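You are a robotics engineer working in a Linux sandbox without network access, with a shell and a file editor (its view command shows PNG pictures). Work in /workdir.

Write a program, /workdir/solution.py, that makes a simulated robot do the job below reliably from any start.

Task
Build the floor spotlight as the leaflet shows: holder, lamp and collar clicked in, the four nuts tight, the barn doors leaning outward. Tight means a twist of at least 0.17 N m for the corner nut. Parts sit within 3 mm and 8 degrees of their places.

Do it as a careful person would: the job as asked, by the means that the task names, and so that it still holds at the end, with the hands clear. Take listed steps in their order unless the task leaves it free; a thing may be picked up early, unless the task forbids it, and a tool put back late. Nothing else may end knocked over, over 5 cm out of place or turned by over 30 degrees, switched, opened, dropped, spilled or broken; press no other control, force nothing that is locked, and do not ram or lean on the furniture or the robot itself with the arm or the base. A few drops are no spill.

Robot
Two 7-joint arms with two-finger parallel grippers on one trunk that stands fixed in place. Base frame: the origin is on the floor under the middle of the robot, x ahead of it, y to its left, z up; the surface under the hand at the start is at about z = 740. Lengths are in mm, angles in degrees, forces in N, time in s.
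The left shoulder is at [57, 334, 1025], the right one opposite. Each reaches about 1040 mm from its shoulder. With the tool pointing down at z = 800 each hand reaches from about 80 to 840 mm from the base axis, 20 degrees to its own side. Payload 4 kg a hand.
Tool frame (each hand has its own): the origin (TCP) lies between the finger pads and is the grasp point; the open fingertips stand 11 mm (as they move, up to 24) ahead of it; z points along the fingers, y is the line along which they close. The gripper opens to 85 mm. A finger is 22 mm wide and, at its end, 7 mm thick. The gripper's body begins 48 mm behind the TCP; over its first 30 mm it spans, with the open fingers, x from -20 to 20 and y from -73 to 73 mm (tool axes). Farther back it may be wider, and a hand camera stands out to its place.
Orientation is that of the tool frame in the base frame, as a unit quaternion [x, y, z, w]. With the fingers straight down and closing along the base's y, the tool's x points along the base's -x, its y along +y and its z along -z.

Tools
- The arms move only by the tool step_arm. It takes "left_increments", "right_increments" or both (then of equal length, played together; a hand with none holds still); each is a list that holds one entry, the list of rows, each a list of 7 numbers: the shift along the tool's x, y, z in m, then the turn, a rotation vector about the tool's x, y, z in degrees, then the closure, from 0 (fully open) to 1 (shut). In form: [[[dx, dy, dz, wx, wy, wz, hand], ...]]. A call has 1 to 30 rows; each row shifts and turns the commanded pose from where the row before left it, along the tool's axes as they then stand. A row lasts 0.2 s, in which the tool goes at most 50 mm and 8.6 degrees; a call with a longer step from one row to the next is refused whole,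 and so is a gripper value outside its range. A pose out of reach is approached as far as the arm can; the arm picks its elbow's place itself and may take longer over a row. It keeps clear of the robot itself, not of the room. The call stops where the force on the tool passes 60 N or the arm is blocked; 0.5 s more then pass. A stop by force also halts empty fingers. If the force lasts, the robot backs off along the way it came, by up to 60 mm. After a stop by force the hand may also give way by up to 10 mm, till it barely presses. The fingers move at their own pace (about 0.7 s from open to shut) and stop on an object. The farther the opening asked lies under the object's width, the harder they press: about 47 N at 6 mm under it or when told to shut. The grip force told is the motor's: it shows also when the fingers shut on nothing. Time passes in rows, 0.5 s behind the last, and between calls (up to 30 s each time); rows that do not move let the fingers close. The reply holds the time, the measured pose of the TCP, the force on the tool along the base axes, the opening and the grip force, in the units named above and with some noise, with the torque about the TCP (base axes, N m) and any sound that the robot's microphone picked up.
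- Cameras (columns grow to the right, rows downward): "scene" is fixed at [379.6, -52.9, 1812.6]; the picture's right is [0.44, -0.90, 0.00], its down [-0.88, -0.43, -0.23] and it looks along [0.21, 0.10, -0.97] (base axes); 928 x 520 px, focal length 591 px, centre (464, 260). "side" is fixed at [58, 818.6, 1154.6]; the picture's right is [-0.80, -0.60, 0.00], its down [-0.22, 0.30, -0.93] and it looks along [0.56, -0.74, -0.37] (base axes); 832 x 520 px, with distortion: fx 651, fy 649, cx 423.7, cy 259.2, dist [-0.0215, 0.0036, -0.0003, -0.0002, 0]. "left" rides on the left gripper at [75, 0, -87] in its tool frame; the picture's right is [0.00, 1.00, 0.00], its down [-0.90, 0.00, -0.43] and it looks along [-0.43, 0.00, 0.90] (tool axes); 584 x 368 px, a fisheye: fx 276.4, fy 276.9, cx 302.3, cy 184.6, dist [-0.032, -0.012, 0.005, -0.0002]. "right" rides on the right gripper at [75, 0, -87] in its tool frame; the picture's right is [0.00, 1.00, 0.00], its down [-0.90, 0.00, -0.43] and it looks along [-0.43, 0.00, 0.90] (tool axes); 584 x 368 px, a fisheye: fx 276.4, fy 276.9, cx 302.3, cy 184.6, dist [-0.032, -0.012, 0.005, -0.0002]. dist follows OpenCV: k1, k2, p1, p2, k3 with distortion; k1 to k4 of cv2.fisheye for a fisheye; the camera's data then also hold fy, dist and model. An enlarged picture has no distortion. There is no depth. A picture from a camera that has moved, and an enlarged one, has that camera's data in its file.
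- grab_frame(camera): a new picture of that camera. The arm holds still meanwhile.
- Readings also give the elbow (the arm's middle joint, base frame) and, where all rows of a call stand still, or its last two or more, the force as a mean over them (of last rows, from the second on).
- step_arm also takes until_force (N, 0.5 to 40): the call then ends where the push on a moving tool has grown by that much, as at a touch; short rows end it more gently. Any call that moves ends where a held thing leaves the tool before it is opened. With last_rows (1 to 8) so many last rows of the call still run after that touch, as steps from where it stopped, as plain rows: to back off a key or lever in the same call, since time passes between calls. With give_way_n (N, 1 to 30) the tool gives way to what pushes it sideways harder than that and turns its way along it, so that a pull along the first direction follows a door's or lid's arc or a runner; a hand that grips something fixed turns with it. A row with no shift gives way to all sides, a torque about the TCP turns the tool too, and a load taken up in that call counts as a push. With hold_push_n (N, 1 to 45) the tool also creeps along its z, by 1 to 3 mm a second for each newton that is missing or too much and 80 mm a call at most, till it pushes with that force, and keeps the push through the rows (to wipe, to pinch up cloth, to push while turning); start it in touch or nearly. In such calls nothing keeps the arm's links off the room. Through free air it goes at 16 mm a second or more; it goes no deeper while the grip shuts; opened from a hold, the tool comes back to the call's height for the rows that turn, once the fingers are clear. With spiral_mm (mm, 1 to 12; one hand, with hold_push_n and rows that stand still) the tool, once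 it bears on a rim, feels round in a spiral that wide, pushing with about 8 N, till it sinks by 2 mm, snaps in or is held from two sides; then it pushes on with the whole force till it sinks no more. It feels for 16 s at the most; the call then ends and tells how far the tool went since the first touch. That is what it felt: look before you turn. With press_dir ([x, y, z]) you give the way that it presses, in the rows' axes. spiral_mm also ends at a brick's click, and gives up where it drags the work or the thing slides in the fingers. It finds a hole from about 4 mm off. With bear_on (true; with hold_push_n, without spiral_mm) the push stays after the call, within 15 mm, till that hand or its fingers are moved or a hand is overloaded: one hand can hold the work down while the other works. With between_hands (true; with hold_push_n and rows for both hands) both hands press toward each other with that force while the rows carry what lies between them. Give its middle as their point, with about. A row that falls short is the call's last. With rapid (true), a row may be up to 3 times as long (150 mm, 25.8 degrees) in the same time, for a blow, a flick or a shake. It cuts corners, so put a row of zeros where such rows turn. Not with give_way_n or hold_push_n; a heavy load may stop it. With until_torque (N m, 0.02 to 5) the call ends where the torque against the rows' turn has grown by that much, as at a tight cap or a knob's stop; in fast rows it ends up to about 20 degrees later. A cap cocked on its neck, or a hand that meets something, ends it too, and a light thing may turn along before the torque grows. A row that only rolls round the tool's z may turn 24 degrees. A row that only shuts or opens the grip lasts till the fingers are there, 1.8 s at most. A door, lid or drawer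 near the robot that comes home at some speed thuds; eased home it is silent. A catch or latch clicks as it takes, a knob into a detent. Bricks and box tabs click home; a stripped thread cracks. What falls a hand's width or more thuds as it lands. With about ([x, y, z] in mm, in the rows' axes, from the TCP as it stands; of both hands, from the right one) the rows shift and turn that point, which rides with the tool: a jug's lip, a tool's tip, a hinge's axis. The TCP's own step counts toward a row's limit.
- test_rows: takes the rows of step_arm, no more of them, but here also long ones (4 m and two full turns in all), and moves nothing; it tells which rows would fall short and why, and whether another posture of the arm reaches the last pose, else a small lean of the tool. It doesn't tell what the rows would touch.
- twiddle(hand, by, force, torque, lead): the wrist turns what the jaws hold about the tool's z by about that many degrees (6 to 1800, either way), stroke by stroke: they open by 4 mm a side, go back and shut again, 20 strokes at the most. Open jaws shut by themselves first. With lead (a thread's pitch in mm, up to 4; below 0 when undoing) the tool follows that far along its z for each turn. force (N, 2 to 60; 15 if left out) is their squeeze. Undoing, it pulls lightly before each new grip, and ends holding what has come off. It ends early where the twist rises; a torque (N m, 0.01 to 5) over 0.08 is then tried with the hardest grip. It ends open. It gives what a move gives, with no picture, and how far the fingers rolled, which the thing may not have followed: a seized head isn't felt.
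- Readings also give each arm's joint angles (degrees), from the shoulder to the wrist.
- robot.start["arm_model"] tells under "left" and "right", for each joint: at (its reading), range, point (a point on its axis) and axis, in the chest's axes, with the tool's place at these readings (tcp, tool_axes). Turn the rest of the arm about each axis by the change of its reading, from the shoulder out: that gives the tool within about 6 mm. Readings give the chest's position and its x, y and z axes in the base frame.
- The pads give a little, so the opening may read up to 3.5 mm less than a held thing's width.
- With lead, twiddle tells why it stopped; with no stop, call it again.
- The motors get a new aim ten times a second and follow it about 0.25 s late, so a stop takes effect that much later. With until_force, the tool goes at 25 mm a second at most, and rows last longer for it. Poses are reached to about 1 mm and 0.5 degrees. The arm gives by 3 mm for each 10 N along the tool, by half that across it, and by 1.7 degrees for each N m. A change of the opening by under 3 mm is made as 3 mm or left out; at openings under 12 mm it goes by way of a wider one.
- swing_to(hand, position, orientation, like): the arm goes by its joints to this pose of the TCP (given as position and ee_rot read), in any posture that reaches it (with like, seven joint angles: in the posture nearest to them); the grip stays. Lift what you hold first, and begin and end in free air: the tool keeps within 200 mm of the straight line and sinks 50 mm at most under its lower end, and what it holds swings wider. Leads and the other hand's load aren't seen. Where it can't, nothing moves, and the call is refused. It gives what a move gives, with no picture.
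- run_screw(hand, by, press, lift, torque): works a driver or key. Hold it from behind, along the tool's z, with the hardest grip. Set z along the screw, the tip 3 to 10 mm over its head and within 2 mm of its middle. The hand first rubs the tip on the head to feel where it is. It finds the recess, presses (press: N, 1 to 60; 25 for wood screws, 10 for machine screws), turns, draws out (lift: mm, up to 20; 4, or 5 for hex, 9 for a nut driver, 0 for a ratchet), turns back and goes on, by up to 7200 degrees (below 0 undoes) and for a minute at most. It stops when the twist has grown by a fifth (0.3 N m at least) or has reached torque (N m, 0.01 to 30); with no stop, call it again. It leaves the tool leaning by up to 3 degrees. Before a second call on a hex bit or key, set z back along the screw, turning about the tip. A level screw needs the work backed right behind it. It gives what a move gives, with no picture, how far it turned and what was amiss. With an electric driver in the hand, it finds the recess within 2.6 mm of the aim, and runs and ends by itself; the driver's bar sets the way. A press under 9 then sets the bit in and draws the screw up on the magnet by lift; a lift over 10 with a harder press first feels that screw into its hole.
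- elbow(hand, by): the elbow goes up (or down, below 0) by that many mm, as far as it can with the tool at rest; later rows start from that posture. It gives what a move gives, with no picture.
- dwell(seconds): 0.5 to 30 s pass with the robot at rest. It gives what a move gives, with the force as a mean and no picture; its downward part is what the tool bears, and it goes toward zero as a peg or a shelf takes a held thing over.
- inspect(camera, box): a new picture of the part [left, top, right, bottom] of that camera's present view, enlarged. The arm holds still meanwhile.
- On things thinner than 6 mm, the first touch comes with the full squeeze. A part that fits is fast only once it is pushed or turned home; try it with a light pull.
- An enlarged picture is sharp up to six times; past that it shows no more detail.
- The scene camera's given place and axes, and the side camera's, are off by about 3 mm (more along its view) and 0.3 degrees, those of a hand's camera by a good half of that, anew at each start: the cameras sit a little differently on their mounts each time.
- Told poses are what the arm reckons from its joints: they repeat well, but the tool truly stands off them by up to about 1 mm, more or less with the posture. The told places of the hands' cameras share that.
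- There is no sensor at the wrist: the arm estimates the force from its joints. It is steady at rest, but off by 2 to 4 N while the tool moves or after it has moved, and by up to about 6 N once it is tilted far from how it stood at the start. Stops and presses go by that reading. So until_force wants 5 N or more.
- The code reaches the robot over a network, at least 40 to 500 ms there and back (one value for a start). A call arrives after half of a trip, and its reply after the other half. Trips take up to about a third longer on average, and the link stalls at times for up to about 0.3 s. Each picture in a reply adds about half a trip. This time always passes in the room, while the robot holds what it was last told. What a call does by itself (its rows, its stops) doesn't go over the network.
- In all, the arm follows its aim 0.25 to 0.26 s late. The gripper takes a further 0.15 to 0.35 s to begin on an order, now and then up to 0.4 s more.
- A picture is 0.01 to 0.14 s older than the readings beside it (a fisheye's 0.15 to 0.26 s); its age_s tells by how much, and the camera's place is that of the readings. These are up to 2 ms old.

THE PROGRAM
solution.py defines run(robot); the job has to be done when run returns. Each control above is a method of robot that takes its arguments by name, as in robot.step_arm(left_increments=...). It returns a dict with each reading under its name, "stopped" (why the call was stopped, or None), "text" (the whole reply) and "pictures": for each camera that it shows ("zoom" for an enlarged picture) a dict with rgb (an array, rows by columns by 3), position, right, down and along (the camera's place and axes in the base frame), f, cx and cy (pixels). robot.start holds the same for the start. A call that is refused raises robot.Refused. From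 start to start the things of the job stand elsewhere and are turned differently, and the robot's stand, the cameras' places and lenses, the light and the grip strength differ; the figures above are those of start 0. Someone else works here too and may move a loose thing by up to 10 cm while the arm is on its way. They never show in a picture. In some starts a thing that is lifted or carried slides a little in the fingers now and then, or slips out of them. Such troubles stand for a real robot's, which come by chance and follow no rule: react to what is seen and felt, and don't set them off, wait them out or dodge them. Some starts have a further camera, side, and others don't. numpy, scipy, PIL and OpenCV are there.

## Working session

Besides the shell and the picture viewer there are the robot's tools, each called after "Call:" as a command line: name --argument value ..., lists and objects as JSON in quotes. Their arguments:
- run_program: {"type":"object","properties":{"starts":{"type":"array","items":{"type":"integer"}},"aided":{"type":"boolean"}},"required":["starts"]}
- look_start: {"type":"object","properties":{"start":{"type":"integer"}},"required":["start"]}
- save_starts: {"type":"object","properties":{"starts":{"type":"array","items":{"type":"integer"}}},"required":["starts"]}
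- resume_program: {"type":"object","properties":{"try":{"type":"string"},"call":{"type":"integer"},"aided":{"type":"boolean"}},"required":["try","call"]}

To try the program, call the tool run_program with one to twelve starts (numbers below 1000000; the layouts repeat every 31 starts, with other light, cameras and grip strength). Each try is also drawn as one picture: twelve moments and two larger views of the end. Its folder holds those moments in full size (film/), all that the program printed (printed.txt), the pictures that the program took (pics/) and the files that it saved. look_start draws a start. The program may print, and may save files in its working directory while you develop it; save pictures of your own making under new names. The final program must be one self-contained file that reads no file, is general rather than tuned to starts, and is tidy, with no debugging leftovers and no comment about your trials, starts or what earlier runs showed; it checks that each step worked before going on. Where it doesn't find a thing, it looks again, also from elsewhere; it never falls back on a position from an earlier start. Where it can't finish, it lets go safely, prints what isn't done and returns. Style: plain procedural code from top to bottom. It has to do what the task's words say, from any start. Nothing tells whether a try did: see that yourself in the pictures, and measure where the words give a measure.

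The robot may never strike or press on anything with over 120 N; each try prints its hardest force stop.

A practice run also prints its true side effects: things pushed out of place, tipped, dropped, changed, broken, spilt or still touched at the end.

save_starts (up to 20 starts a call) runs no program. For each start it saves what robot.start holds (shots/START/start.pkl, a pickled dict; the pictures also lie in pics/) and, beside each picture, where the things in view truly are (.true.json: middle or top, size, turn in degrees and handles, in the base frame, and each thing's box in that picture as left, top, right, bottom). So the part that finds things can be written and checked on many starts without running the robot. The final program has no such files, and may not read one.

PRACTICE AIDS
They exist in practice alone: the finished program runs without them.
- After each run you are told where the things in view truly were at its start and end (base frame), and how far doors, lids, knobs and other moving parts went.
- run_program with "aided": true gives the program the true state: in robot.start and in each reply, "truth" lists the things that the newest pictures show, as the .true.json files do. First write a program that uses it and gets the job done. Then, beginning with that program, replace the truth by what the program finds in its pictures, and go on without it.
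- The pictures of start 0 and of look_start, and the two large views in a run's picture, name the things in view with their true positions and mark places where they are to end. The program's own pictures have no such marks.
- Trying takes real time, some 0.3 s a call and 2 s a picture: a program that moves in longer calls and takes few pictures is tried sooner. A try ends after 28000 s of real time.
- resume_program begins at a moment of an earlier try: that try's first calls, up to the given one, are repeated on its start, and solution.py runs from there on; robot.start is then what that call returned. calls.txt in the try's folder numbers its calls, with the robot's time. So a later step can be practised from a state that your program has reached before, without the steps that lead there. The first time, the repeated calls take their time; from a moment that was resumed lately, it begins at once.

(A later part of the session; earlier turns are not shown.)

```bash
cd /workdir && cat dev/p5_plan.py dev/p6_see.py
```

```text
# ---------------------------------------------------------------- the hand and the room it needs

def tip_of(width):
    """How far the fingertips stand ahead of the TCP."""
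    return float(np.interp(width, (0, 12, 25, 40, 60, 85), (24.1, 24.4, 24.1, 22.8, 19.3, 11.3)))


def opening_for(width):
    return float(np.clip(width + 8, 13, 85))


def hand_boxes(narrow, wide):
    """Low and high corners of boxes that hold the +y half of the hand at any opening from narrow to wide."""
    tip, near, far = tip_of(narrow), narrow / 2, wide / 2
    return np.float32([((-11, near, tip - 37.5), (11, far + 7.5, tip)),
                       ((-8, near + 3, tip - 40), (8, far + 13.5, tip - 7)),
                       ((-15, near - 4, tip - 58), (15, far + 32, tip - 35)),
                       ((-22, -20, -105), (22, max(65, far + 33), tip - 49)),
                       ((-42, -20, -150), (42, 42, -76)),
                       ((30, -20, -120), (106, 20, -74)),
                       ((-61, -20, -110), (-37, 24, -64)),
                       ((-55, -20, -360), (55, 55, -128)),
                       ((0, -20, -205), (92, 42, -128))])


def hand_points(boxes, counts):
    """A lattice of points in each box of both halves of the hand."""
    points = np.vstack([np.stack(np.meshgrid(*np.linspace(low, high, counts).T), -1).reshape(-1, 3) for low, high in boxes])
    return np.vstack([points, points * (1, -1, 1)])


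def room(pose, boxes, points):
    """The gap (mm, 25 at most) between the points and the hand at the pose, or on its way there along its z."""
    local = (points - np.float32(pose[:3, 3])) @ np.float32(pose[:3, :3])
    x, y, z = local[(local[:, 2] < 50) & (local[:, 2] > -380) & (np.abs(local[:, 1]) < 100)].T
    low, high, y = boxes[:, 0, :, None], boxes[:, 1, :, None], np.abs(y)
    outside = np.maximum(np.maximum(low[:, 0] - x, x - high[:, 0]), np.maximum(low[:, 1] - y, y - high[:, 1]))
    return float(np.maximum(outside, z - high[:, 2]).min(initial=25))


def surface(kind):
    return np.vstack([SHAPES[kind]["points"], SHAPES[kind]["skin"]])


def obstacles(near, without=()):
    """Points on the known things: all of those near the point, and a share of those farther off."""
    points = np.vstack([np.empty((0, 3))] + [carry(thing["pose"], surface(thing["kind"])) for thing in state["things"]
                                             if not any(thing is other for other in without)])
    distance, share = norm(points - near), np.arange(len(points))
    return np.float32(points[(distance < 60) | (distance < 130) & (share % 3 == 0) | (points[:, 2] > TABLE + 35) & (share % 9 == 0)])


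def arm_room(hand, pose, points):
    """The gap between the points and the forearm."""
    swing, lift = np.radians(joints_for(hand, pose)[:2])
    elbow = state["shoulder"][hand] + UPPER_ARM * links("ZY", swing, lift)[:, 2]
    forearm = pose[:3, 3] - WRIST_TO_TCP * pose[:3, 2] - elbow
    part = np.clip((points - elbow) @ forearm / (forearm @ forearm), 0, 1)
    return norm(points - elbow - part[:, None] * forearm).min(initial=200) - 65


# ---------------------------------------------------------------- ways to grip each part

def both_ends(low, high, dips):
    return [((0, 0, high), Y, -Z, dips), ((0, 0, low), Y, Z, dips)]


BLADE, BLADE_NORMAL = turn_x(-LEAN)[:3, 2], turn_x(-LEAN)[:3, 1]
CHORD = unit(BLADE * 44.6 + Z * 15.7)
PANEL_PINCHES = [((x, 0, 79), Y, -Z, (12, 18)) for x in (-24, 0, 24)] \
    + [((side * 42.3, 0, 45), Y, -side * X, (18,)) for side in (-1, 1)] + [((0, 0, 39.5), Z, Y, (0.9,))]

# A pinch: a point, the line along which the fingers close, the way in, and how far past the point the pads may dip.
PINCHES = {
    "chassis": [((45, side * 45, 60), Y, -X, (8,)) for side in (-1, 1)] + [((side * 45, 45, 60), X, -Y, (8,)) for side in (-1, 1)],
    "holder": both_ends(0, 24, (9, 14, 20)) + [((0, 0, 12), Y, X, (6, 11))],
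    "reflector": both_ends(21.5, 30, (8, 12, 17)) + [((0, 0, 26), Y, X, (10,))],
    "ring": both_ends(3.8, 20, (9, 13, 18)) + [((0, 0, 12), Y, X, (10,))],
    "lens": both_ends(7, 19, (7, 10.5, 16)) + [((0, 0, 13), Y, X, (10,))],
    "nut": both_ends(4, 14, (7.4, 10, 13)) + [((0, 0, 9), Y, X, (6, 10))],
    "lamp": both_ends(0, 38, (12, 17)) + [((0, 0, z), Y, X, (3.5, 5.8)) for z in (-1, 30)],
    "louvred panel": PANEL_PINCHES,
    "plain panel": PANEL_PINCHES,
    "mount": [((0, 0, 13.7), Y, -Z, (5.1,))],
    "collar": both_ends(8, 24.6, (9, 15)) + [((side * 36, 0, 24.6), Y, -Z, (10,)) for side in (-1, 1)] + [((0, 0, 14), Y, X, (10,))],
    "filter": [((0, -25.5, 24), across, -Z, (10, 15)) for across in (X, Y)]
    + [((0, 4, 2), X, way * Z, (1.3, 5)) for way in (-1, 1)],
    "leaf": [((0, 0.8, -11), X, way * BLADE_NORMAL, (1.8, 2.8, 4.2, 5.6, 9)) for way in (-1, 1)]
    + [((0, 0.8, -15.7), across, Z, (12,)) for across in (X, Y)]
    + [(BLADE * 44.6 + X * x, BLADE_NORMAL, -BLADE, (14, 22)) for x in (-20, 0, 20)]
    + [(BLADE * 29 + X * side * 31, BLADE_NORMAL, -side * X, (14, 22)) for side in (-1, 1)]
    + [(BLADE * 20 - Z * 8, CHORD, way * np.cross(X, CHORD), (1.5, 3, 6)) for way in (-1, 1)],
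}


def grip_at(kind, tip):
    """The grip that results with the middle of the fingertips at that frame of the part, or None."""
    points = carry(inv(tip), surface(kind))
    inside = np.minimum(11 - np.abs(points[:, 0]), np.minimum(-points[:, 2], points[:, 2] + 37.5))
    between_pads = (inside > 0) & (np.abs(points[:, 1]) < (12 if kind == "chassis" else 60))
    if not between_pads.any():
        return None
    low, high = points[between_pads, 1].min(), points[between_pads, 1].max()
    centres, spreads = [], []
    for face in (low, high):
        weights = np.clip(inside / 2.5, 0, 1) * (np.abs(points[:, 1] - face) < 0.45) + 1e-9
        centres.append(np.average(points, 0, weights))
        spreads.append(np.sqrt(weights @ norm(points - centres[-1]) ** 2 / weights.sum()) * np.sqrt(weights.max()))
    width, spread = high - low, min(spreads)
    frame = tip @ shift(0, (low + high) / 2, -tip_of(width))
    if not 2 < width < 82.5 or spread < 0.9 or norm((centres[0] - centres[1])[::2]) > 3 + 0.15 * width \
            or room(frame, hand_boxes(width + 1.2, opening_for(width)), surface(kind)) < 0.4:
        return None
    lever = norm(carry(tip, np.mean(centres, 0)) - SHAPES[kind]["skin"].mean(0))
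    return {"frame": frame, "width": width, "cost": (2 + lever / 10) / spread + (0.4 if width > 78 else 0)}


def grips_of(kind):
    """All the grips on a part: the tool's frame in the part's frame, the width, and a cost for a weak hold."""
    if kind not in state["grips"]:
        grips = []
        for point, across, inward, dips in PINCHES[kind]:
            pinch = shift(*point)
            pinch[:3, :3] = np.c_[np.cross(across, inward), across, inward]
            for lean in (0, 8, -8, 17, -17, 30, -30, 45, -45, 60, -60):
                for dip in dips:
                    tips = [pinch @ shift(aside, 0, dip - 11 * abs(np.sin(np.radians(lean)))) @ turn_y(lean) for aside in (0, 3, -3, 6, -6)]
                    found = [grip for grip in (grip_at(kind, tip) for tip in tips) if grip]
                    if found:
                        best = min(found, key=lambda grip: round(grip["cost"], 1))
                        grips += [best, {**best, "frame": best["frame"] @ turn_z(180)}]
        state["grips"][kind] = grips
    return state["grips"][kind]


def likes(kind):
    """The turns that leave a part looking the same."""
    return [turn_z(yaw) for yaw in range(0, 360, 15)] if KINDS[kind]["round"] else symmetries(kind)


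def ways_to_hold(kind, poses, grips, without, rise, lean=65, hands=HANDS):
    """For each hand and grip that can hold the part at one of the poses and lift it by rise, the best way, cheapest first."""
    poses, ways = np.array(poses), []
    points = obstacles(carry(poses[0], middle_of(SHAPES[kind])), without)
    tall = points[points[:, 2] > TABLE + 60]
    for index, grip in enumerate(grips):
        boxes, tools = hand_boxes(grip["width"], opening_for(grip["width"])), poses @ grip["frame"]
        leans = np.degrees(np.arccos(np.clip(-tools[:, 2, 2], -1, 1)))
        fits = (leans <= lean) & ((hand_points(boxes, 2) @ tools[:, 2, :3].T + tools[:, 2, 3]).min(0) > TABLE + 0.45)
        gaps = {}
        for hand in hands if fits.any() else ():
            costs = np.where(fits, (leans / 50) ** 2, np.inf) + np.max([strain(hand, tools), strain(hand, tools @ shift(z=-30)), strain(hand, shift(z=rise) @ tools)], 0)
            best = {"cost": np.inf}
            for at in np.argsort(costs):
                if costs[at] >= best["cost"] - 0.2:
                    break
                if at not in gaps:
                    gaps[at] = room(tools[at], boxes, points)
                    gaps[at] = min(gaps[at], room(shift(z=18) @ tools[at], boxes, points)) if gaps[at] > 0.8 and leans[at] > 3 else gaps[at]
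                if gaps[at] > 0.8 and costs[at] + 3 / gaps[at] < best["cost"] and arm_room(hand, tools[at], tall) > 0:
                    best = {"cost": costs[at] + 3 / gaps[at], "hand": hand, "grip": grip, "index": index, "pose": poses[at], "gap": gaps[at]}
            ways += [best] if best["cost"] < np.inf else []
    return sorted(ways, key=lambda way: way["cost"] + way["grip"]["cost"])


# ---------------------------------------------------------------- getting a part from one grip into another

def other_than(hand):
    return HANDS[hand == "left"]


def hands_apart(first, second):
    """The gap between two hands with these grips on one part."""
    boxes = [hand_boxes(grip["width"], opening_for(grip["width"])) for grip in (first, second)]
    points = np.float32(np.vstack([hand_points(boxes[0][:3], 5), hand_points(boxes[0][3:], 4)]))
    relative = inv(first["frame"]) @ second["frame"]
    return min(room(relative, boxes[1][:2], points), room(relative, boxes[1][2:], points) - 8)


MEETING_TURNS = np.array([placed(turn(vector), (0, 0, 0)) for vector in Rotation.random(1500, 1).as_rotvec(degrees=True)])


def meeting(kind, giver, given, taken):
    """The cost and the pose of a part in the air at which both hands can have it in their grips."""
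    taker, best = other_than(giver), (np.inf, None)
    for spot in state["meeting spots"]:
        poses = shift(*spot) @ MEETING_TURNS @ shift(*-middle_of(SHAPES[kind]))
        tools = {giver: poses @ given["frame"], taker: poses @ taken["frame"]}
        costs = sum(np.maximum(strain(hand, tools[hand]), strain(hand, tools[hand] @ shift(z=-80)))
                    + np.where(tools[hand][:, 2, 2] < 0.1, 0.5 * (1 + SIDE[hand] * tools[hand][:, 1, 2]), np.inf) for hand in HANDS)
        costs[tools["right"][:, 1, 2] - tools["left"][:, 1, 2] < 0.8] = np.inf
        points = obstacles(spot)
        for at in np.argsort(costs)[:6]:
            if costs[at] < best[0] and all(room(tools[hand][at] @ shift(z=z), hand_boxes(0, 85), points) > 20 for hand in HANDS for z in (0, -80)):
                best = costs[at], poses[at]
    return best


def varied(ways, most):
    """The cheapest ways that differ from each other."""
    kept = []
    for way in ways:
        if len(kept) < most and all(way["hand"] != other["hand"] or rows_between(way["grip"]["frame"], other["grip"]["frame"], 4) > 2.4 for other in kept):
            kept.append(way)
    return kept


def handover(kind, firsts, seconds):
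    """The cheapest passing of a part from one of the first ways to hold it to one of the second."""
    pairs = [(first["cost"] + first["grip"]["cost"] + second["cost"] + second["grip"]["cost"], first, second, like)
             for first in firsts for second in seconds if first["hand"] != second["hand"] for like in likes(kind)[::2 if KINDS[kind]["round"] else 1]]
    best, tries = {"cost": np.inf}, 0
    for cost, first, second, like in sorted(pairs, key=lambda pair: pair[0]):
        taken = {**second["grip"], "frame": like @ second["grip"]["frame"]}
        if cost + 1 >= best["cost"] or tries > 60:
            break
        if angle_between(first["grip"]["frame"][:3, 2], taken["frame"][:3, 2]) > 55 and (gap := hands_apart(first["grip"], taken)) > 3:
            tries += 1
            strained, pose = meeting(kind, first["hand"], first["grip"], taken)
            if cost + strained + 6 / gap < best["cost"]:
                best = {"cost": cost + strained + 6 / gap, "first": first, "taken": taken, "meeting": pose}
    return best


def free_spots(kind, without):
    """Places on the table with room for the part and a hand, the roomiest first."""
    points = np.vstack([carry(thing["pose"], surface(thing["kind"])[::12]) for thing in state["things"]
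                        if not any(thing is other for other in without)])[:, :2]
    spots = [(x, y) for x in range(300, 800, 20) for y in range(-400, 700, 20)]
    spaces = [min(norm(points - spot).min(), cv2.pointPolygonTest(state["table"], spot, True)) - radius_of(SHAPES[kind]) for spot in spots]
    return [(spot, space) for spot, space in sorted(zip(spots, spaces), key=lambda item: -item[1]) if space > 12]


def relay(thing, firsts, seconds):
    """The cheapest way to set the part down where one of the second ways to hold it can take it up again."""
    kind, options, best = thing["kind"], [], {"cost": np.inf}
    lies = np.array([resting(kind, turn_z(yaw) @ lie) for lie in KINDS[kind]["lies"] for yaw in range(0, 360, 15)])
    spots = free_spots(kind, [thing])
    if not spots or "panel" in kind:
        return best
    poses = np.array([shift(*spot) @ lies for spot, _ in spots])
    crowding = np.array([15 / min(space, 70) for _, space in spots])[:, None]
    after = np.min([strain(way["hand"], shift(z=40) @ poses @ way["grip"]["frame"]) + way["cost"] + way["grip"]["cost"] for way in seconds[:4]], 0)
    after = after.min(1, keepdims=True) if KINDS[kind]["round"] else after
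    for first in firsts[:6]:
        costs = strain(first["hand"], shift(z=40) @ poses @ first["grip"]["frame"]) + after + crowding
        options += [(costs[at].min() + first["cost"] + first["grip"]["cost"], first, poses[at][costs[at] < costs[at].min() + 0.7])
                    for at in np.argsort(costs.min(1))[:12] if costs[at].min() < np.inf]
    for cost, first, places in sorted(options, key=lambda option: option[0]):
        if cost >= best["cost"]:
            break
        for way in ways_to_hold(kind, places, [first["grip"]], [thing], 40, hands=[first["hand"]]):
            again = ways_to_hold(kind, [way["pose"] @ like for like in likes(kind)], [second["grip"] for second in seconds[:4]],
                                 [thing], 40, hands={second["hand"] for second in seconds[:4]})
            if again and cost + 3 / way["gap"] + 3 / again[0]["gap"] < best["cost"]:
                best = {"cost": cost + 3 / way["gap"] + 3 / again[0]["gap"], "first": first, "down": way}
    return best


def route(thing, firsts, lasts):
    """How to get the part from one of the first ways to hold it into one of the last: straight, by way of the table,
    or from hand to hand."""
    kind, ends = thing["kind"], {(way["hand"], way["index"]): way for way in lasts}
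    routes = [{"cost": way["cost"] + way["grip"]["cost"] + ends[key]["cost"], "first": way, "last": ends[key]}
              for way in firsts if (key := (way["hand"], way["index"])) in ends] + [{"cost": np.inf}]
    firsts, lasts = varied(firsts, 24), varied(lasts, 24)
    for extra, planner in ((3, lambda: relay(thing, firsts, lasts)), (5, lambda: handover(kind, firsts, lasts)),
                           (9, lambda: handover(kind, firsts, go_betweens(kind, lasts)))):
        if firsts and lasts and min(option["cost"] for option in routes) > extra + 2.5:
            option = planner()
            routes.append({**option, "cost": option["cost"] + extra})
    return min(routes, key=lambda option: option["cost"])


def go_betweens(kind, lasts):
    """Ways to hold the part from which the other hand can take it in one of the last ways."""
    ways = [{"hand": hand, "grip": grip, "cost": 0} for grip in sorted(grips_of(kind), key=lambda grip: grip["cost"])
            for hand in {other_than(way["hand"]) for way in lasts}]
    onward = [(way, handover(kind, [way], lasts[:6])["cost"]) for way in varied(ways, 60)]
    return [{**way, "cost": cost - way["grip"]["cost"]} for way, cost in onward if cost < np.inf]


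# ---------------------------------------------------------------- looking from nearby

def look(hand, point, half):
    """An enlarged picture, from the hand's camera, of what lies within half (mm) of the point."""
    lens = state["lenses"][hand]
    ray = carry(inv(tool(hand) @ lens["mount"]), point)
    reach = min(lens["f"] * half / norm(ray), 150)
    middle = np.array([lens["cx"], lens["cy"]]) + lens["f"] * np.radians(angle_between(ray, Z)) * unit(ray[:2])
    middle = np.clip(middle, reach + 1, np.subtract(lens["rgb"].shape[1::-1], reach + 1))
    call("dwell", seconds=0.5)
    reply = call("inspect", camera=hand, box=np.r_[middle - reach, middle + reach].tolist())
    return as_picture(reply["pictures"]["zoom"], state["correction"][hand])


def pads_at(width):
    tip = tip_of(width)
    side = [(11, tip - 37.5), (11, tip - 4.65), (9.65, tip - 1.35), (6.35, tip)]
    outline = side + [(-x, z) for x, z in side[::-1]]
    pad = prism(outline, width / 2, width / 2 + 1.55) + prism(outline, width / 2 + 1.55, width / 2 + 6.62)
    return shape_of(round_about(moved(turn_x(90), pad), 2), 1)


def calibrate(hand):
    """Learns from the finger pads how the hand's camera sits on its mount. Returns how well they showed."""
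    scores = []
    for width, play in ((85, 3), (45, 0.5)):
        width = set_grip(hand, width)
        picture = look(hand, tool(hand)[:3, 3], 25 + 0.4 * width)
        pads, score = max((fit(pads_at(width), tool(hand) @ shift(x, y), [picture], (play, play, play, 0.1, 0.1, 0.1),
                               widths=(play / 2, 0.7, 0.4, 0.25), prior=tool(hand))
                           for x, y in ((0, 0), (play, 0), (-play, 0), (0, play), (0, -play))), key=lambda item: item[1])
        state["correction"][hand] = state["correction"][hand] @ inv(picture["pose"]) @ tool(hand) @ inv(pads) @ picture["pose"]
        scores.append(score)
    return min(scores)


def hand_solid(hand):
    width = float(reading(hand, "grip_width"))
    faces = [face for corners in hand_boxes(width, width)[:4] for face in box(*corners.T.ravel())]
    return shape_of(round_about(faces, 2), 50), tool(hand)


def blockers_of(thing):
    """What may hide the thing: the hands and the things about it."""
    hands = [hand_solid(hand) for hand in HANDS if norm(tool(hand)[:3, 3] - centre_of(thing)) < 300]
    return hands + solids(centre_of(thing), radius_of(SHAPES[thing["kind"]]) + 40, [thing])


def likely_poses(shape, pose, picture, blockers, axes, reach, swivel):
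    """The poses that best suit the picture's edges, the shape being shifted along the first two axes and turned about the third."""
    chosen = visible_edges(shape, pose, picture, blockers, 260)
    if len(chosen) < 10:
        return []
    pivot, step = carry(pose, middle_of(shape)), max(1.2, reach / 14)
    scale = min(1.0, 2 * norm(pivot - picture["pose"][:3, 3]) / picture["f"] / step)
    image = cv2.resize(picture["image"], None, fx=scale, fy=scale, interpolation=cv2.INTER_AREA)
    stack = stacked(edge_layers(image), image[:0, :, 0], 3).reshape(8, *image.shape[:2])
    steps = np.arange(-int(reach / step), int(reach / step) + 1) * step
    shifts, found = np.array([(a, b) for a in steps for b in steps]) @ axes[:, :2].T, []
    for angle in np.linspace(-swivel, swivel, 2 * int(np.radians(swivel) * radius_of(shape) / step + 0.7) + 1) if swivel else (0,):
        turned = nudged(pose, pivot, np.r_[0, 0, 0, axes[:, 2] * angle])
        points = carry(turned, shape["points"][chosen])
        along = project(picture, points + shape["tangents"][chosen] @ turned[:3, :3].T) - project(picture, points)
        layers = np.round(np.arctan2(along[:, 0], -along[:, 1]) * 8 / np.pi).astype(int) % 8
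        pixels = np.clip((project(picture, points + shifts[:, None]) + 0.5) * scale, 0, np.subtract(image.shape[1::-1], 1)).astype(int)
        scores = stack[layers, pixels[..., 1], pixels[..., 0]].mean(1)
        found += [(scores[index], shift(*shifts[index]) @ turned) for index in np.argsort(-scores)[:12]]
    kept = []
    for _, candidate in sorted(found, key=lambda item: -item[0]):
        if len(kept) < 3 and all(rows_between(candidate, other, 2.5 * step) > 1 for other in kept):
            kept.append(candidate)
    return kept


def locate(thing, picture, reach, play, axes=np.eye(3), swivel=6):
    """The pose at which the picture shows a thing that is thought to be within reach (mm), and the share of its edges found."""
    shape, blockers, pose = SHAPES[thing["kind"]], blockers_of(thing), thing["pose"]
    swivel = 0 if KINDS[thing["kind"]]["round"] and abs(pose[:3, 2] @ axes[:, 2]) > 0.95 else swivel
    starts = [pose] + (likely_poses(shape, pose, picture, blockers, axes, reach, swivel) if reach else [])
    widths = (max(1, reach / 14), 0.6, 0.3)
    fits = [fit(shape, start, [picture], play, blockers, widths, axes, pose if reach < 10 else None) for start in starts]
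    return max(fits, key=lambda item: item[1] - 0.04 * norm(item[0][:3, 3] - pose[:3, 3]) / max(reach, 1))


def move_chassis(pose):
    """Sets the chassis, and all that is built on it, to the pose."""
    change = pose @ inv(state["chassis"]["pose"])
    for thing in state["things"]:
        if "seat" in thing:
            thing["pose"] = change @ thing["pose"]


def lettering(picture, pose):
    """Above 0 if the picture shows letters on the front of a chassis at that pose, below 0 if it shows none."""
    rows = carry(pose, [[(x, -y, 8.2) for x in range(-24, 25)] for y in (59.5, 61, 62.5)])
    pixels, seen = project(picture, rows), np.ones(rows.shape[:2], bool)
    for shape, other in solids(pose[:3, 3], 100):
        seen &= ~hidden(carry(inv(other), picture["pose"][:3, 3]), carry(inv(other), rows.reshape(-1, 3)), shape).reshape(seen.shape)
    seen &= (np.abs(pixels / picture["image"].shape[1::-1] - 0.5) < 0.5).all(2)
    steps = np.abs(np.diff(np.log(sample(picture["image"], pixels).mean(2) + 10)))[seen[:, 1:] & seen[:, :-1]]
    return np.median(steps) - 0.03 if len(steps) > 60 else 0.0


def scene_tiles():
    size = np.array(state["lenses"]["scene"]["rgb"].shape[1::-1])
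    boxes = [np.r_[corner, corner + 0.34 * size] for corner in size * [(x, y) for y in (0, 0.33, 0.66) for x in (0, 0.33, 0.66)]]
    return [as_picture(call("inspect", camera="scene", box=np.minimum(part, np.r_[size, size]).tolist())["pictures"]["zoom"])
            for part in boxes]
```

```bash
cd /workdir && cat dev/p7_move.py dev/harness.py; cat tmp/x_st.py
```

```text
# ---------------------------------------------------------------- moving through free air

class Trouble(Exception):
    """An action did not go as planned."""


def held_by(hand):
    return state["hold"] if state["hold"] and state["hold"]["hand"] == hand else None


def arm_points(hand):
    """Points on a hand and its forearm."""
    forearm = np.linspace(carry(tool(hand), -WRIST_TO_TCP * Z), reading(hand, "elbow"), 8)
    return np.vstack([carry(tool(hand), hand_points(hand_boxes(0, 85), 4)), *(forearm + 55 * way for way in (X, Y, Z, -X, -Y, -Z))])


def raised(hand, pose, height):
    """The pose lifted to the height, and drawn toward the shoulder as far as the reach demands."""
    inward = unit((state["shoulder"][hand] - pose[:3, 3]) * (1, 1, 0))
    poses = np.array([shift(*(inward * pull + Z * max(0, height - pose[2, 3]))) @ pose for pull in range(0, 200, 15)])
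    reached = np.isfinite(strain(hand, poses))
    return poses[reached.argmax()] if reached.any() else None


def hazard(hand, path, points):
    """By how much the hand and its load lack room along the path. They may have less near its ends."""
    width, hold = float(reading(hand, "grip_width")), held_by(hand)
    boxes = hand_boxes(width, width)
    if hold:
        load = carry(inv(hold["grip"]["frame"]), SHAPES[hold["thing"]["kind"]]["points"])
        load = np.vstack([load, load * (1, -1, 1)])
        boxes = np.vstack([boxes, np.float32([(load.min(0), load.max(0))])])
    corners, tall = hand_points(boxes, 2), points[points[:, 2] > TABLE + 60]
    gaps = np.array([min(room(pose, boxes, points), carry(pose, corners)[:, 2].min() - TABLE - 25, arm_room(hand, pose, tall)) for pose in path])
    gone = np.cumsum([0] + [46 * rows_between(a, b) for a, b in zip(path, path[1:])])
    wanted = np.minimum(20, np.minimum(gaps[0] - 1 + gone / 5, gaps[-1] - 1 + (gone[-1] - gone) / 5))
    return float((np.clip(wanted - gaps, 0, None) ** 2).sum())


def ways_between(hand, start, goal):
    """Ever higher ways from the start to the goal."""
    if rows_between(start, goal) < 4:
        yield straight(start, goal, 25)
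    for height in range(int(min(start[2, 3], goal[2, 3])), 1150, 30):
        for back in (0, 80):
            first, last = (raised(hand, pose @ shift(z=-back), height) for pose in (start, goal))
            if first is not None and last is not None:
                yield straight(start, first, 30) + [first] + arc(hand, first, last) + [last] + straight(last, goal, 30)
    yield arc(hand, start, goal)


def travel(hand, goal):
    """Takes the hand to the goal by the lowest way that is clear of the things and of the other arm."""
    start, without = state["aim"][hand], [state["hold"]["thing"]] if held_by(hand) else []
    points = np.float32(np.vstack([obstacles(start[:3, 3], without), obstacles(goal[:3, 3], without), arm_points(other_than(hand))]))
    least, best = np.inf, None
    for path in ways_between(hand, start, goal):
        lack = hazard(hand, [start] + path, points)
        if lack < least - 4:
            least, best = lack, path
        if least < 4:
            break
    if follow(hand, best)["stopped"]:
        raise Trouble("the arm was stopped on its way")
    if rows_between(tool(hand), goal, 15) > 1:
        swing(hand, goal)
    if rows_between(tool(hand), goal, 2) > 1:
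        line(hand, goal)
    carry_along()


def carry_along():
    if state["hold"]:
        state["hold"]["thing"]["pose"] = tool(state["hold"]["hand"]) @ inv(state["hold"]["grip"]["frame"])


def park(hand):
    """Takes the arm out of the scene camera's view and out of the other arm's way."""
    pose = shift(197, 706 * SIDE[hand], 960) @ turn_z(180 + 70 * SIDE[hand]) @ DOWN
    if rows_between(tool(hand), pose) > 1:
        travel(hand, pose)
        call("elbow", hand=hand, by=200)
        state["aim"][hand] = tool(hand)


def viewpoint(hand, pose, back=100):
    """A pose from which the hand sees what it is to grip at the given one."""
    for distance in range(back, 20, -15):
        view = raised(hand, pose @ shift(z=-distance), TABLE + 95)
        if view is not None:
            return view
    return pose @ shift(z=-30)


def vantage(point, distance):
    """The hand that best sees the point from above, and two poses, side by side, from which to look."""
    points, options = obstacles(point), []
    for hand in HANDS:
        outward = shift(*point) @ turn_z(heading(point - state["shoulder"][hand]))
        for lean in range(-10, 61, 10):
            for spin in (180, 135, 225):
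                poses = np.array([outward @ turn_y(-lean) @ turn_x(roll) @ turn_z(spin) @ DOWN @ shift(z=-distance) for roll in (-14, 14)])
                crowded = any(room(pose, hand_boxes(0, 85), points) < 20 or arm_room(hand, pose, points) < 10 for pose in poses)
                options.append((strain(hand, poses).max() + abs(lean - 10) / 20 + abs(spin - 180) / 200 + 99 * crowded, hand, poses))
    return min(options, key=lambda option: option[0])[1:]


def relieve(hand):
    """Raises the hand till it no longer presses down."""
    for _ in range(4):
        if reading(hand, "ft_force")[2] > 4:
            line(hand, shift(z=0.6 * reading(hand, "ft_force")[2]) @ state["aim"][hand])


# ======== development harness
import pickle, time, os, traceback, re
np.set_printoptions(precision=2, suppress=True, linewidth=220)
H = {"calls": 0, "t0": time.time(), "n": 0}
LOG = open("log.txt", "a", buffering=1)
def say(*a): print(*a, file=LOG)
def f3(v): return "[" + " ".join("%.1f" % x for x in np.ravel(v)) + "]"
_call = call
def call(control, **a):
    try: r = _call(control, **a)
    except state["robot"].Refused as e:
        say("  !! REFUSED", control, e); H["refused"] = H.get("refused", 0) + 1
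        if H["refused"] > 2: raise KeyboardInterrupt
        raise
    H["calls"] += 1
    if r.get("truth"): H["truth"] = r["truth"]
    special = {k: v for k, v in a.items() if not k.endswith("increments") and k not in ("box", "press_dir")}
    if control == "step_arm": h = "left" if "left_increments" in a else "right"
    else: h = a.get("hand")
    if control in ("twiddle", "swing_to") or control == "step_arm" and (special or r["stopped"]) or re.search("heard", r["text"]):
        text = " | ".join(l for l in r["text"].split("\n") if l.strip() and not re.match(r"(time|left_|right_|chest|truth|\w+ joints allow)", l))[:600]
        say("   #%d t%.0f" % (H["calls"], r["time"]), control, special, *( (f3(r[h + "_position"]), "F", f3(r[h + "_ft_force"]), "w", r[h + "_grip_width"]) if h else ()), text)
    return r
def overlay(thing, pose, picture, blockers, name):
    im = np.clip(picture["image"][..., ::-1] / 255, 0, 1) ** 0.7 * 255; im = np.ascontiguousarray(im.astype(np.uint8)); sh = SHAPES[thing["kind"]]
    for u in project(picture, carry(pose, sh["points"][visible_edges(sh, pose, picture, blockers, 500)])): cv2.circle(im, (int(u[0] * 16), int(u[1] * 16)), 10, (0, 0, 255), -1, cv2.LINE_AA, 4)
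    cv2.imwrite(name, im, [1, 85])
_locate = locate
def locate(thing, picture, reach, play, *a, **k):
    t0 = time.time(); pose, score = _locate(thing, picture, reach, play, *a, **k); H["n"] += 1
    m = middle_of(SHAPES[thing["kind"]]); name = "o%04d_%03d.jpg" % (H["calls"], H["n"])
    say("   locate", thing["kind"], "%.2f" % score, "at", f3(carry(pose, m)), "moved", f3(carry(pose, m) - centre_of(thing)), f3(turn_vector(pose @ inv(thing["pose"]))), name, "%.1fs" % (time.time() - t0))
    overlay(thing, pose, picture, blockers_of(thing), name)
    return pose, score
def describe(way):
    t = way["pose"] @ way["grip"]["frame"] if "pose" in way else np.eye(4)
    return "%s lean%.0f w%.0f gap%.0f gc%.1f" % (way["hand"], angle_between(t[:3, 2], -Z), way["grip"]["width"], way.get("gap", 0), way["grip"]["cost"])
_plan_for = plan_for
def plan_for(*a, **k):
    t0 = time.time(); plan, thing = _plan_for(*a, **k)
    say("  plan %.1f" % plan["cost"], *[key + ":" + describe(plan[key]) for key in ("first", "last", "down") if key in plan], "taken w%.0f" % plan["taken"]["width"] if "taken" in plan else "", "%.1fs" % (time.time() - t0))
    return plan, thing
_hazard = hazard
def hazard(*a):
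    H.setdefault("haz", []).append(_hazard(*a)); return H["haz"][-1]
_travel = travel
def travel(hand, goal, *a, **k):
    H["haz"] = []; t0 = state["readings"]["time"]; _travel(hand, goal, *a, **k); t = tool(hand)
    say("   travel", hand, f3(goal[:3, 3]), "ways", len(H["haz"]), "lack %.0f" % min(H["haz"]), "err", f3(t[:3, 3] - goal[:3, 3]), f3(turn_vector(t @ inv(goal))), "q3 %.0f" % reading(hand, "joint angles")[2], "%.0fs" % (state["readings"]["time"] - t0))
_set_grip = set_grip
def set_grip(hand, width):
    w = _set_grip(hand, width)
    if width == 0: say("   shut", hand, w, "F", f3(reading(hand, "ft_force")))
    return w
_line = line
def line(hand, pose, *a, **k):
    r = _line(hand, pose, *a, **k); t = tool(hand)
    say("     line", hand, "err", f3(t[:3, 3] - pose[:3, 3]), f3(turn_vector(t @ inv(pose)))); return r
def traced(name):
    f = globals()[name]
    def g(*a, **k):
        say("  >", name, "#%d t%.0f real%.0f" % (H["calls"], state.get("readings", {}).get("time", 0), time.time() - H["t0"]))
        try: return f(*a, **k)
        except Trouble as e: say("  !!", name, e); raise
    globals()[name] = g
for name in TRACED:
    if name in globals(): traced(name)
_advance = advance
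def advance(step, *a, **k):
    pickle.dump({k: v for k, v in state.items() if k not in ("robot", "grips")}, open("ck%04d.pkl" % H["calls"], "wb"))
    n = [s is step for s in state["steps"]].index(True); say("STEP", n, step["kind"], "#%d" % H["calls"])
    if STOP is not None and n >= STOP: raise KeyboardInterrupt
    return _advance(step, *a, **k)
_begin = begin
def begin(robot):
    if RESUME:
        state.update(pickle.load(open(RESUME, "rb")), robot=robot, grips={}); H["calls"] = int(RESUME[-8:-4])
        state["readings"].update(robot.start)
        if "steps" not in state:
            for t in state["things"]:
                if "seat" not in t: t["survey"] = 1
            state.update(clicks=2, troubles=0, steps=[{**step, "clicks": sum(bool(o["push"]) for o in STEPS[:i + 1]) * bool(step["push"]), "done": i < 9} for i, step in enumerate(STEPS)])
        for mine, step in zip(state["steps"], STEPS): mine.update(step)
    else: _begin(robot)
_run = run
def run(robot):
    try: _run(robot)
    except KeyboardInterrupt: pass
    except Exception: traceback.print_exc(file=LOG); print(traceback.format_exc()[-500:])
    print("calls", H["calls"], "sim %.0f" % state["readings"]["time"], "real %.0f" % (time.time() - H["t0"]), "cpu %.0f" % time.process_time(), "steps", sum(s["done"] for s in state["steps"]))
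def seek(): pass
def build():
    from scipy.spatial import cKDTree
    todo=[]
    for t in loose('leaf')+loose('lamp'):
        d=cKDTree(obstacles(centre_of(t),[t])).query(carry(t['pose'],surface(t['kind'])))[0].min()
        if t.get('unsure') or d<4: todo.append((t['kind'],np.append(centre_of(t)[:2],TABLE+10),100))
    say('missing',missing(),'todo',todo)
    call('grab_frame',camera='scene')
    for x in H['truth']:
        k={'barn door leaf':'leaf','spill ring':'ring'}.get(x['name'])
        if k and min([norm(centre_of(t)[:2]-x['centre'][:2]) for t in of_kind(k)]+[99])>25: todo.append((k,np.array([x['centre'][0]+60,x['centre'][1]-70,TABLE]),150))
    out=[]
    for kind,point,half in todo:
        hand,poses=vantage(point,1.8*half); park(other_than(hand)); set_grip(hand,85); pics=[]
        for pose in poses:
            travel(hand,pose); look(hand,point,half); pics.append((state['readings']['pictures']['zoom'],state['correction'][hand],tool(hand)))
        out.append((kind,point,half,pics,H['truth']))
    pickle.dump((out,state['things'],state['table']),open('study.pkl','wb'))
    raise KeyboardInterrupt
```

```bash
cd /workdir && sed -n 1,270p dev/p8_job.py
```

```text
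# ---------------------------------------------------------------- knowing where things are

def loose(kind):
    return [thing for thing in of_kind(kind) if "seat" not in thing]


def forget(thing):
    state["things"] = [other for other in state["things"] if other is not thing]
    state["last seen"] = np.append(centre_of(thing)[:2], TABLE)


def survey():
    """Seeks what is missing in the scene camera's pictures."""
    for hand in HANDS:
        park(hand)
    pictures, known = scene_tiles(), len(state["things"])
    read_table(pictures, plan_view(pictures, (-50, -750), (1100, 1150), 1.5))
    for thing in state["things"][known:]:
        thing["survey"] = state["readings"]["time"]
    return pictures


def study(point, half):
    """Seeks what is missing within half (mm) of the point, with a hand's camera."""
    hand, pose = vantage(point, 1.8 * half)
    park(other_than(hand))
    set_grip(hand, 85)
    travel(hand, pose)
    picture, known = look(hand, point, half), len(state["things"])
    view = plan_view([picture], point[:2] - half, point[:2] + half, 1.0)
    view["image"][silhouette(*hand_solid(hand), view)] = 0
    read_table([picture], view)
    for thing in state["things"][known:]:
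        thing["unsure"] = False


def make_sure(thing):
    """Finds a doubtful thing anew from nearby, or notes that it is none."""
    count, place = len(of_kind(thing["kind"])), centre_of(thing)
    forget(thing)
    study(np.append(place[:2], TABLE + 10), 100)
    if len(of_kind(thing["kind"])) < count:
        state["refuted"].append((thing["kind"], thing["pose"][:3, 3]))


def seek():
    """Looks for missing parts: where one was last seen, then from above, then all over the table from nearby."""
    if missing() and "last seen" in state:
        study(state.pop("last seen"), 150)
    if missing():
        survey()
    low, high = state["table"].min(0), state["table"].max(0)
    spots = [(x, y) for x in np.arange(low[0] + 130, high[0], 200) for y in np.arange(low[1] + 130, high[1], 200)]
    for spot in sorted(spots, key=lambda spot: norm(np.subtract(spot, state["chassis"]["pose"][:2, 3]))):
        if missing() and cv2.pointPolygonTest(state["table"], spot, True) > -30:
            study(np.append(spot, TABLE), 150)
    if missing():
        state["refuted"] = []


def find_chassis():
    """Finds the chassis, and its front by the label. What is built on it goes along."""
    if "chassis" in state:
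        move_chassis(shift(x=5000) @ state["chassis"]["pose"])
        state["things"] = [thing for thing in state["things"] if thing is not state["chassis"]]
    for _ in range(3):
        pictures = survey()
        for chassis in of_kind("chassis"):
            chassis["pose"] = max((chassis["pose"] @ like for like in likes("chassis")),
                                  key=lambda pose: sum(lettering(picture, pose) for picture in pictures))
            if "chassis" in state:
                move_chassis(chassis["pose"])
            chassis["seat"], state["chassis"] = np.eye(4), chassis
            return
    raise Trouble("the chassis is not to be seen")


def enough(score):
    """Whether so many of a thing's edges show that it is there. Less will do each time a step has gone wrong."""
    return score > 0.38 * 0.9 ** state["troubles"]


def settle(thing, pose):
    """Sets a thing to its pose as seen from nearby. The scene camera's error, thus known, is taken off what it saw with it."""
    survey_time, error = thing.pop("survey", None), pose[:3, 3] - thing["pose"][:3, 3]
    for other in state["things"]:
        if other.get("survey", -1) == survey_time and angle_between(pose[2, :3], thing["pose"][2, :3]) < 1:
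            other["pose"] = shift(*error[:2]) @ other["pose"]
    thing["pose"] = pose


def refine(hand, thing):
    """Looks at a thing and its neighbours from where the hand is, and corrects their poses."""
    half = radius_of(SHAPES[thing["kind"]]) + 45
    picture = look(hand, centre_of(thing), half)
    near = [other for other in state["things"] if "survey" in other and "seat" not in other and other["kind"] != "leaflet"
            and norm(centre_of(other) - centre_of(thing)) < half + radius_of(SHAPES[other["kind"]]) / 2 and other is not thing]
    for other in near + [thing]:
        upright = min(angle_between(other["pose"][2, :3], lie[2, :3]) for lie in KINDS[other["kind"]]["lies"]) < 3
        tilt = 0.3 if upright and other["kind"] != "mount" else 4
        pose, score = locate(other, picture, 14, (2, 2, 1 if tilt < 1 else 2, tilt, tilt, 3))
        if other is thing and not enough(score):
            forget(thing)
            raise Trouble("the %s is not where it was" % thing["kind"])
        if other is thing:
            settle(thing, pose)
        elif score > 0.45:
            other["pose"] = pose
            del other["survey"]


def refine_assembly(hand, host):
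    """Looks at the chassis from where the hand is, and corrects its pose and that of the part that guides the next."""
    chassis = state["chassis"]
    picture = look(hand, carry(chassis["pose"], Z * 80), 105)
    pose, score = locate(chassis, picture, 14, (2, 2, 0.7, 0.15, 0.15, 2), swivel=3)
    if not enough(score):
        find_chassis()
        raise Trouble("the chassis is not where it was")
    move_chassis(pose)
    chassis.pop("survey", None)
    if host != "chassis":
        part = of_kind(host)[0]
        part["pose"] = locate(part, picture, 0, (0.7, 0.7, 0.3, 0.2, 0.2, 1))[0]


def seat_of(step):
    host = of_kind(step["host"])[0]
    return host["pose"] @ inv(host["seat"]) @ step["seat"]


# ---------------------------------------------------------------- taking and passing on

def slide_axes(hand):
    """The ways in which a part can slide in the fingers, and the axis about which it can turn there."""
    return tool(hand)[:3, (2, 0, 1)]


def gripped(hand, grip):
    return max(0.9, grip["width"] - 5) < reading(hand, "grip_width") < grip["width"] + 3


def check_hold():
    """Makes sure that the part is still in the hand, and measures how it sits there."""
    hold = state["hold"]
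    hand, thing = hold["hand"], hold["thing"]
    carry_along()
    if not gripped(hand, hold["grip"]):
        raise Trouble("the %s has slipped" % thing["kind"])
    picture = look(hand, centre_of(thing), radius_of(SHAPES[thing["kind"]]) + 12)
    edge_on = hold["grip"]["width"] < 3.5 and "panel" in thing["kind"]
    play = (1, 0.4, 0.25, 0.7, 0.7, 0.3) if edge_on else (1, 1, 0.25, 0.7, 0.7, 3)
    pose, score = locate(thing, picture, 5, play, slide_axes(hand), 0 if edge_on else 9)
    if score < 0.5:
        wider = locate(thing, picture, 15, (2, 2, 0.25, 0.7, 0.7, 5), slide_axes(hand), 30)
        pose = wider[0] if wider[1] > score + 0.15 else pose
    thing["pose"] = pose
    hold["grip"] = {**hold["grip"], "frame": inv(pose) @ tool(hand)}


def close_on(hand, thing, grip):
    """Goes in from a little way off and grips the thing."""
    goal = thing["pose"] @ grip["frame"]
    line(hand, goal, 5, until_force=8)
    if norm(tool(hand)[:3, 3] - goal[:3, 3]) < 3:
        set_grip(hand, 0)
        if gripped(hand, grip):
            frame = inv(thing["pose"]) @ tool(hand)
            frame = frame @ shift(y=carry(inv(frame), grip["frame"][:3, 3])[1])
            return {"hand": hand, "thing": thing, "grip": {**grip, "frame": frame}, "origin": thing["pose"]}
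    open_and_leave(hand, grip)
    thing["views"] = []
    raise Trouble("the %s could not be gripped" % thing["kind"])


def open_and_leave(hand, grip, back=35):
    set_grip(hand, opening_for(grip["width"]))
    line(hand, state["aim"][hand] @ shift(z=-back), 12)


def lift_for(thing):
    """How far a part has to rise to be free of what holds it."""
    place = carry(inv(state["chassis"]["pose"]) @ thing["pose"], SHAPES[thing["kind"]]["points"])
    return max(40, 140 - place[:, 2].min()) if np.abs(place[:, :2].mean(0)).max() < 56 else 40


def pick_up(thing, way):
    hand, grip, thing["pose"] = way["hand"], way["grip"], way["pose"]
    set_grip(hand, opening_for(grip["width"]))
    travel(hand, thing["pose"] @ grip["frame"] @ shift(z=-30))
    picture = look(hand, centre_of(thing), radius_of(SHAPES[thing["kind"]]) + 15)
    pose, score = locate(thing, picture, 3, (0.7, 0.7, 0.4, 0.4, 0.4, 1), swivel=0)
    if not enough(score + 0.05):
        forget(thing)
        raise Trouble("the %s is not where it was" % thing["kind"])
    thing["pose"], lift = pose, lift_for(thing)
    line(hand, pose @ grip["frame"] @ shift(z=-24))
    state["hold"] = close_on(hand, thing, grip)
    line(hand, shift(z=lift) @ state["aim"][hand], 10)
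    check_hold()


def pass_over(plan):
    hold, grip = state["hold"], plan["taken"]
    giver, taker, thing = hold["hand"], other_than(hold["hand"]), hold["thing"]
    travel(giver, plan["meeting"] @ hold["grip"]["frame"])
    check_hold()
    set_grip(taker, 60)
    travel(taker, thing["pose"] @ grip["frame"] @ shift(z=-80))
    picture = look(taker, centre_of(thing), radius_of(SHAPES[thing["kind"]]) + 15)
    thing["pose"] = locate(thing, picture, 5, (1.5, 1.5, 1.5, 1, 1, 3), slide_axes(giver))[0]
    set_grip(taker, opening_for(grip["width"]))
    line(taker, thing["pose"] @ grip["frame"] @ shift(z=-28), 20)
    state["hold"] = {**close_on(taker, thing, grip), "origin": hold["origin"]}
    open_and_leave(giver, hold["grip"], 80)
    park(giver)
    check_hold()


def set_down(way):
    hold = state["hold"]
    hand, thing = hold["hand"], hold["thing"]
    travel(hand, shift(z=40) @ way["pose"] @ hold["grip"]["frame"])
    line(hand, shift(z=-2.5) @ way["pose"] @ hold["grip"]["frame"], 5, until_force=6)
    thing.update(pose=way["pose"], views=[])
    state["hold"] = None
    open_and_leave(hand, hold["grip"])


def put_aside():
    """Sets the part in the hand down: where it was taken from, else on a free place."""
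    hold = state["hold"]
    thing, kind = hold["thing"], hold["thing"]["kind"]
    spots = [spot for spot, _ in free_spots(kind, [thing])[:200:5]]
    options = [[shift(*spot) @ resting(kind, turn_z(yaw) @ placed(lie, (0, 0, 0))) for lie in lies for yaw in range(0, 360, 30)]
               for lies in (KINDS[kind]["lies"], [thing["pose"]]) for spot in spots]
    for poses in [[hold["origin"]]] + options:
        for way in ways_to_hold(kind, poses, [hold["grip"]], [thing], 40, 90, [hold["hand"]]):
            return set_down(way)
    line(hold["hand"], shift(z=TABLE - tool(hold["hand"])[2, 3]) @ state["aim"][hold["hand"]], 5, until_force=6)
    carry_along()
    state["hold"] = None
    open_and_leave(hold["hand"], hold["grip"])


# ---------------------------------------------------------------- seating a part

def rise_for(step):
    """How far above its seat a part is clear of all that is built."""
    return max(step["entry"] + 12, 145 - step["seat"][2, 3])


def ways_to_seat(step, grips, without, hands=HANDS):
    poses = [shift(z=step["proud"]) @ seat_of(step) @ like for like in likes(step["kind"])]
    return ways_to_hold(step["kind"], poses, grips, without, rise_for(step) - step["proud"], 65, hands)


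def push(hand, poses, force, **options):
    return follow(hand, poses, hold_push_n=force, press_dir=(-tool(hand)[2, :3]).tolist(), **options)


def put_home(step, way):
    """Lowers the part in the hand into its seat, feeling for the way in if it must, and lets go."""
    hold = state["hold"]
    hand, thing, like = hold["hand"], hold["thing"], inv(shift(z=step["proud"]) @ seat_of(step)) @ way["pose"]
    hover = shift(z=rise_for(step)) @ seat_of(step) @ like @ hold["grip"]["frame"]
    aside = raised(hand, shift(*unit(hover[:3, 0] * (1, 1, 0)) * -65) @ hover, 0) if step["kind"] in ("mount", "collar") else None
    travel(hand, hover if aside is None else aside)
```

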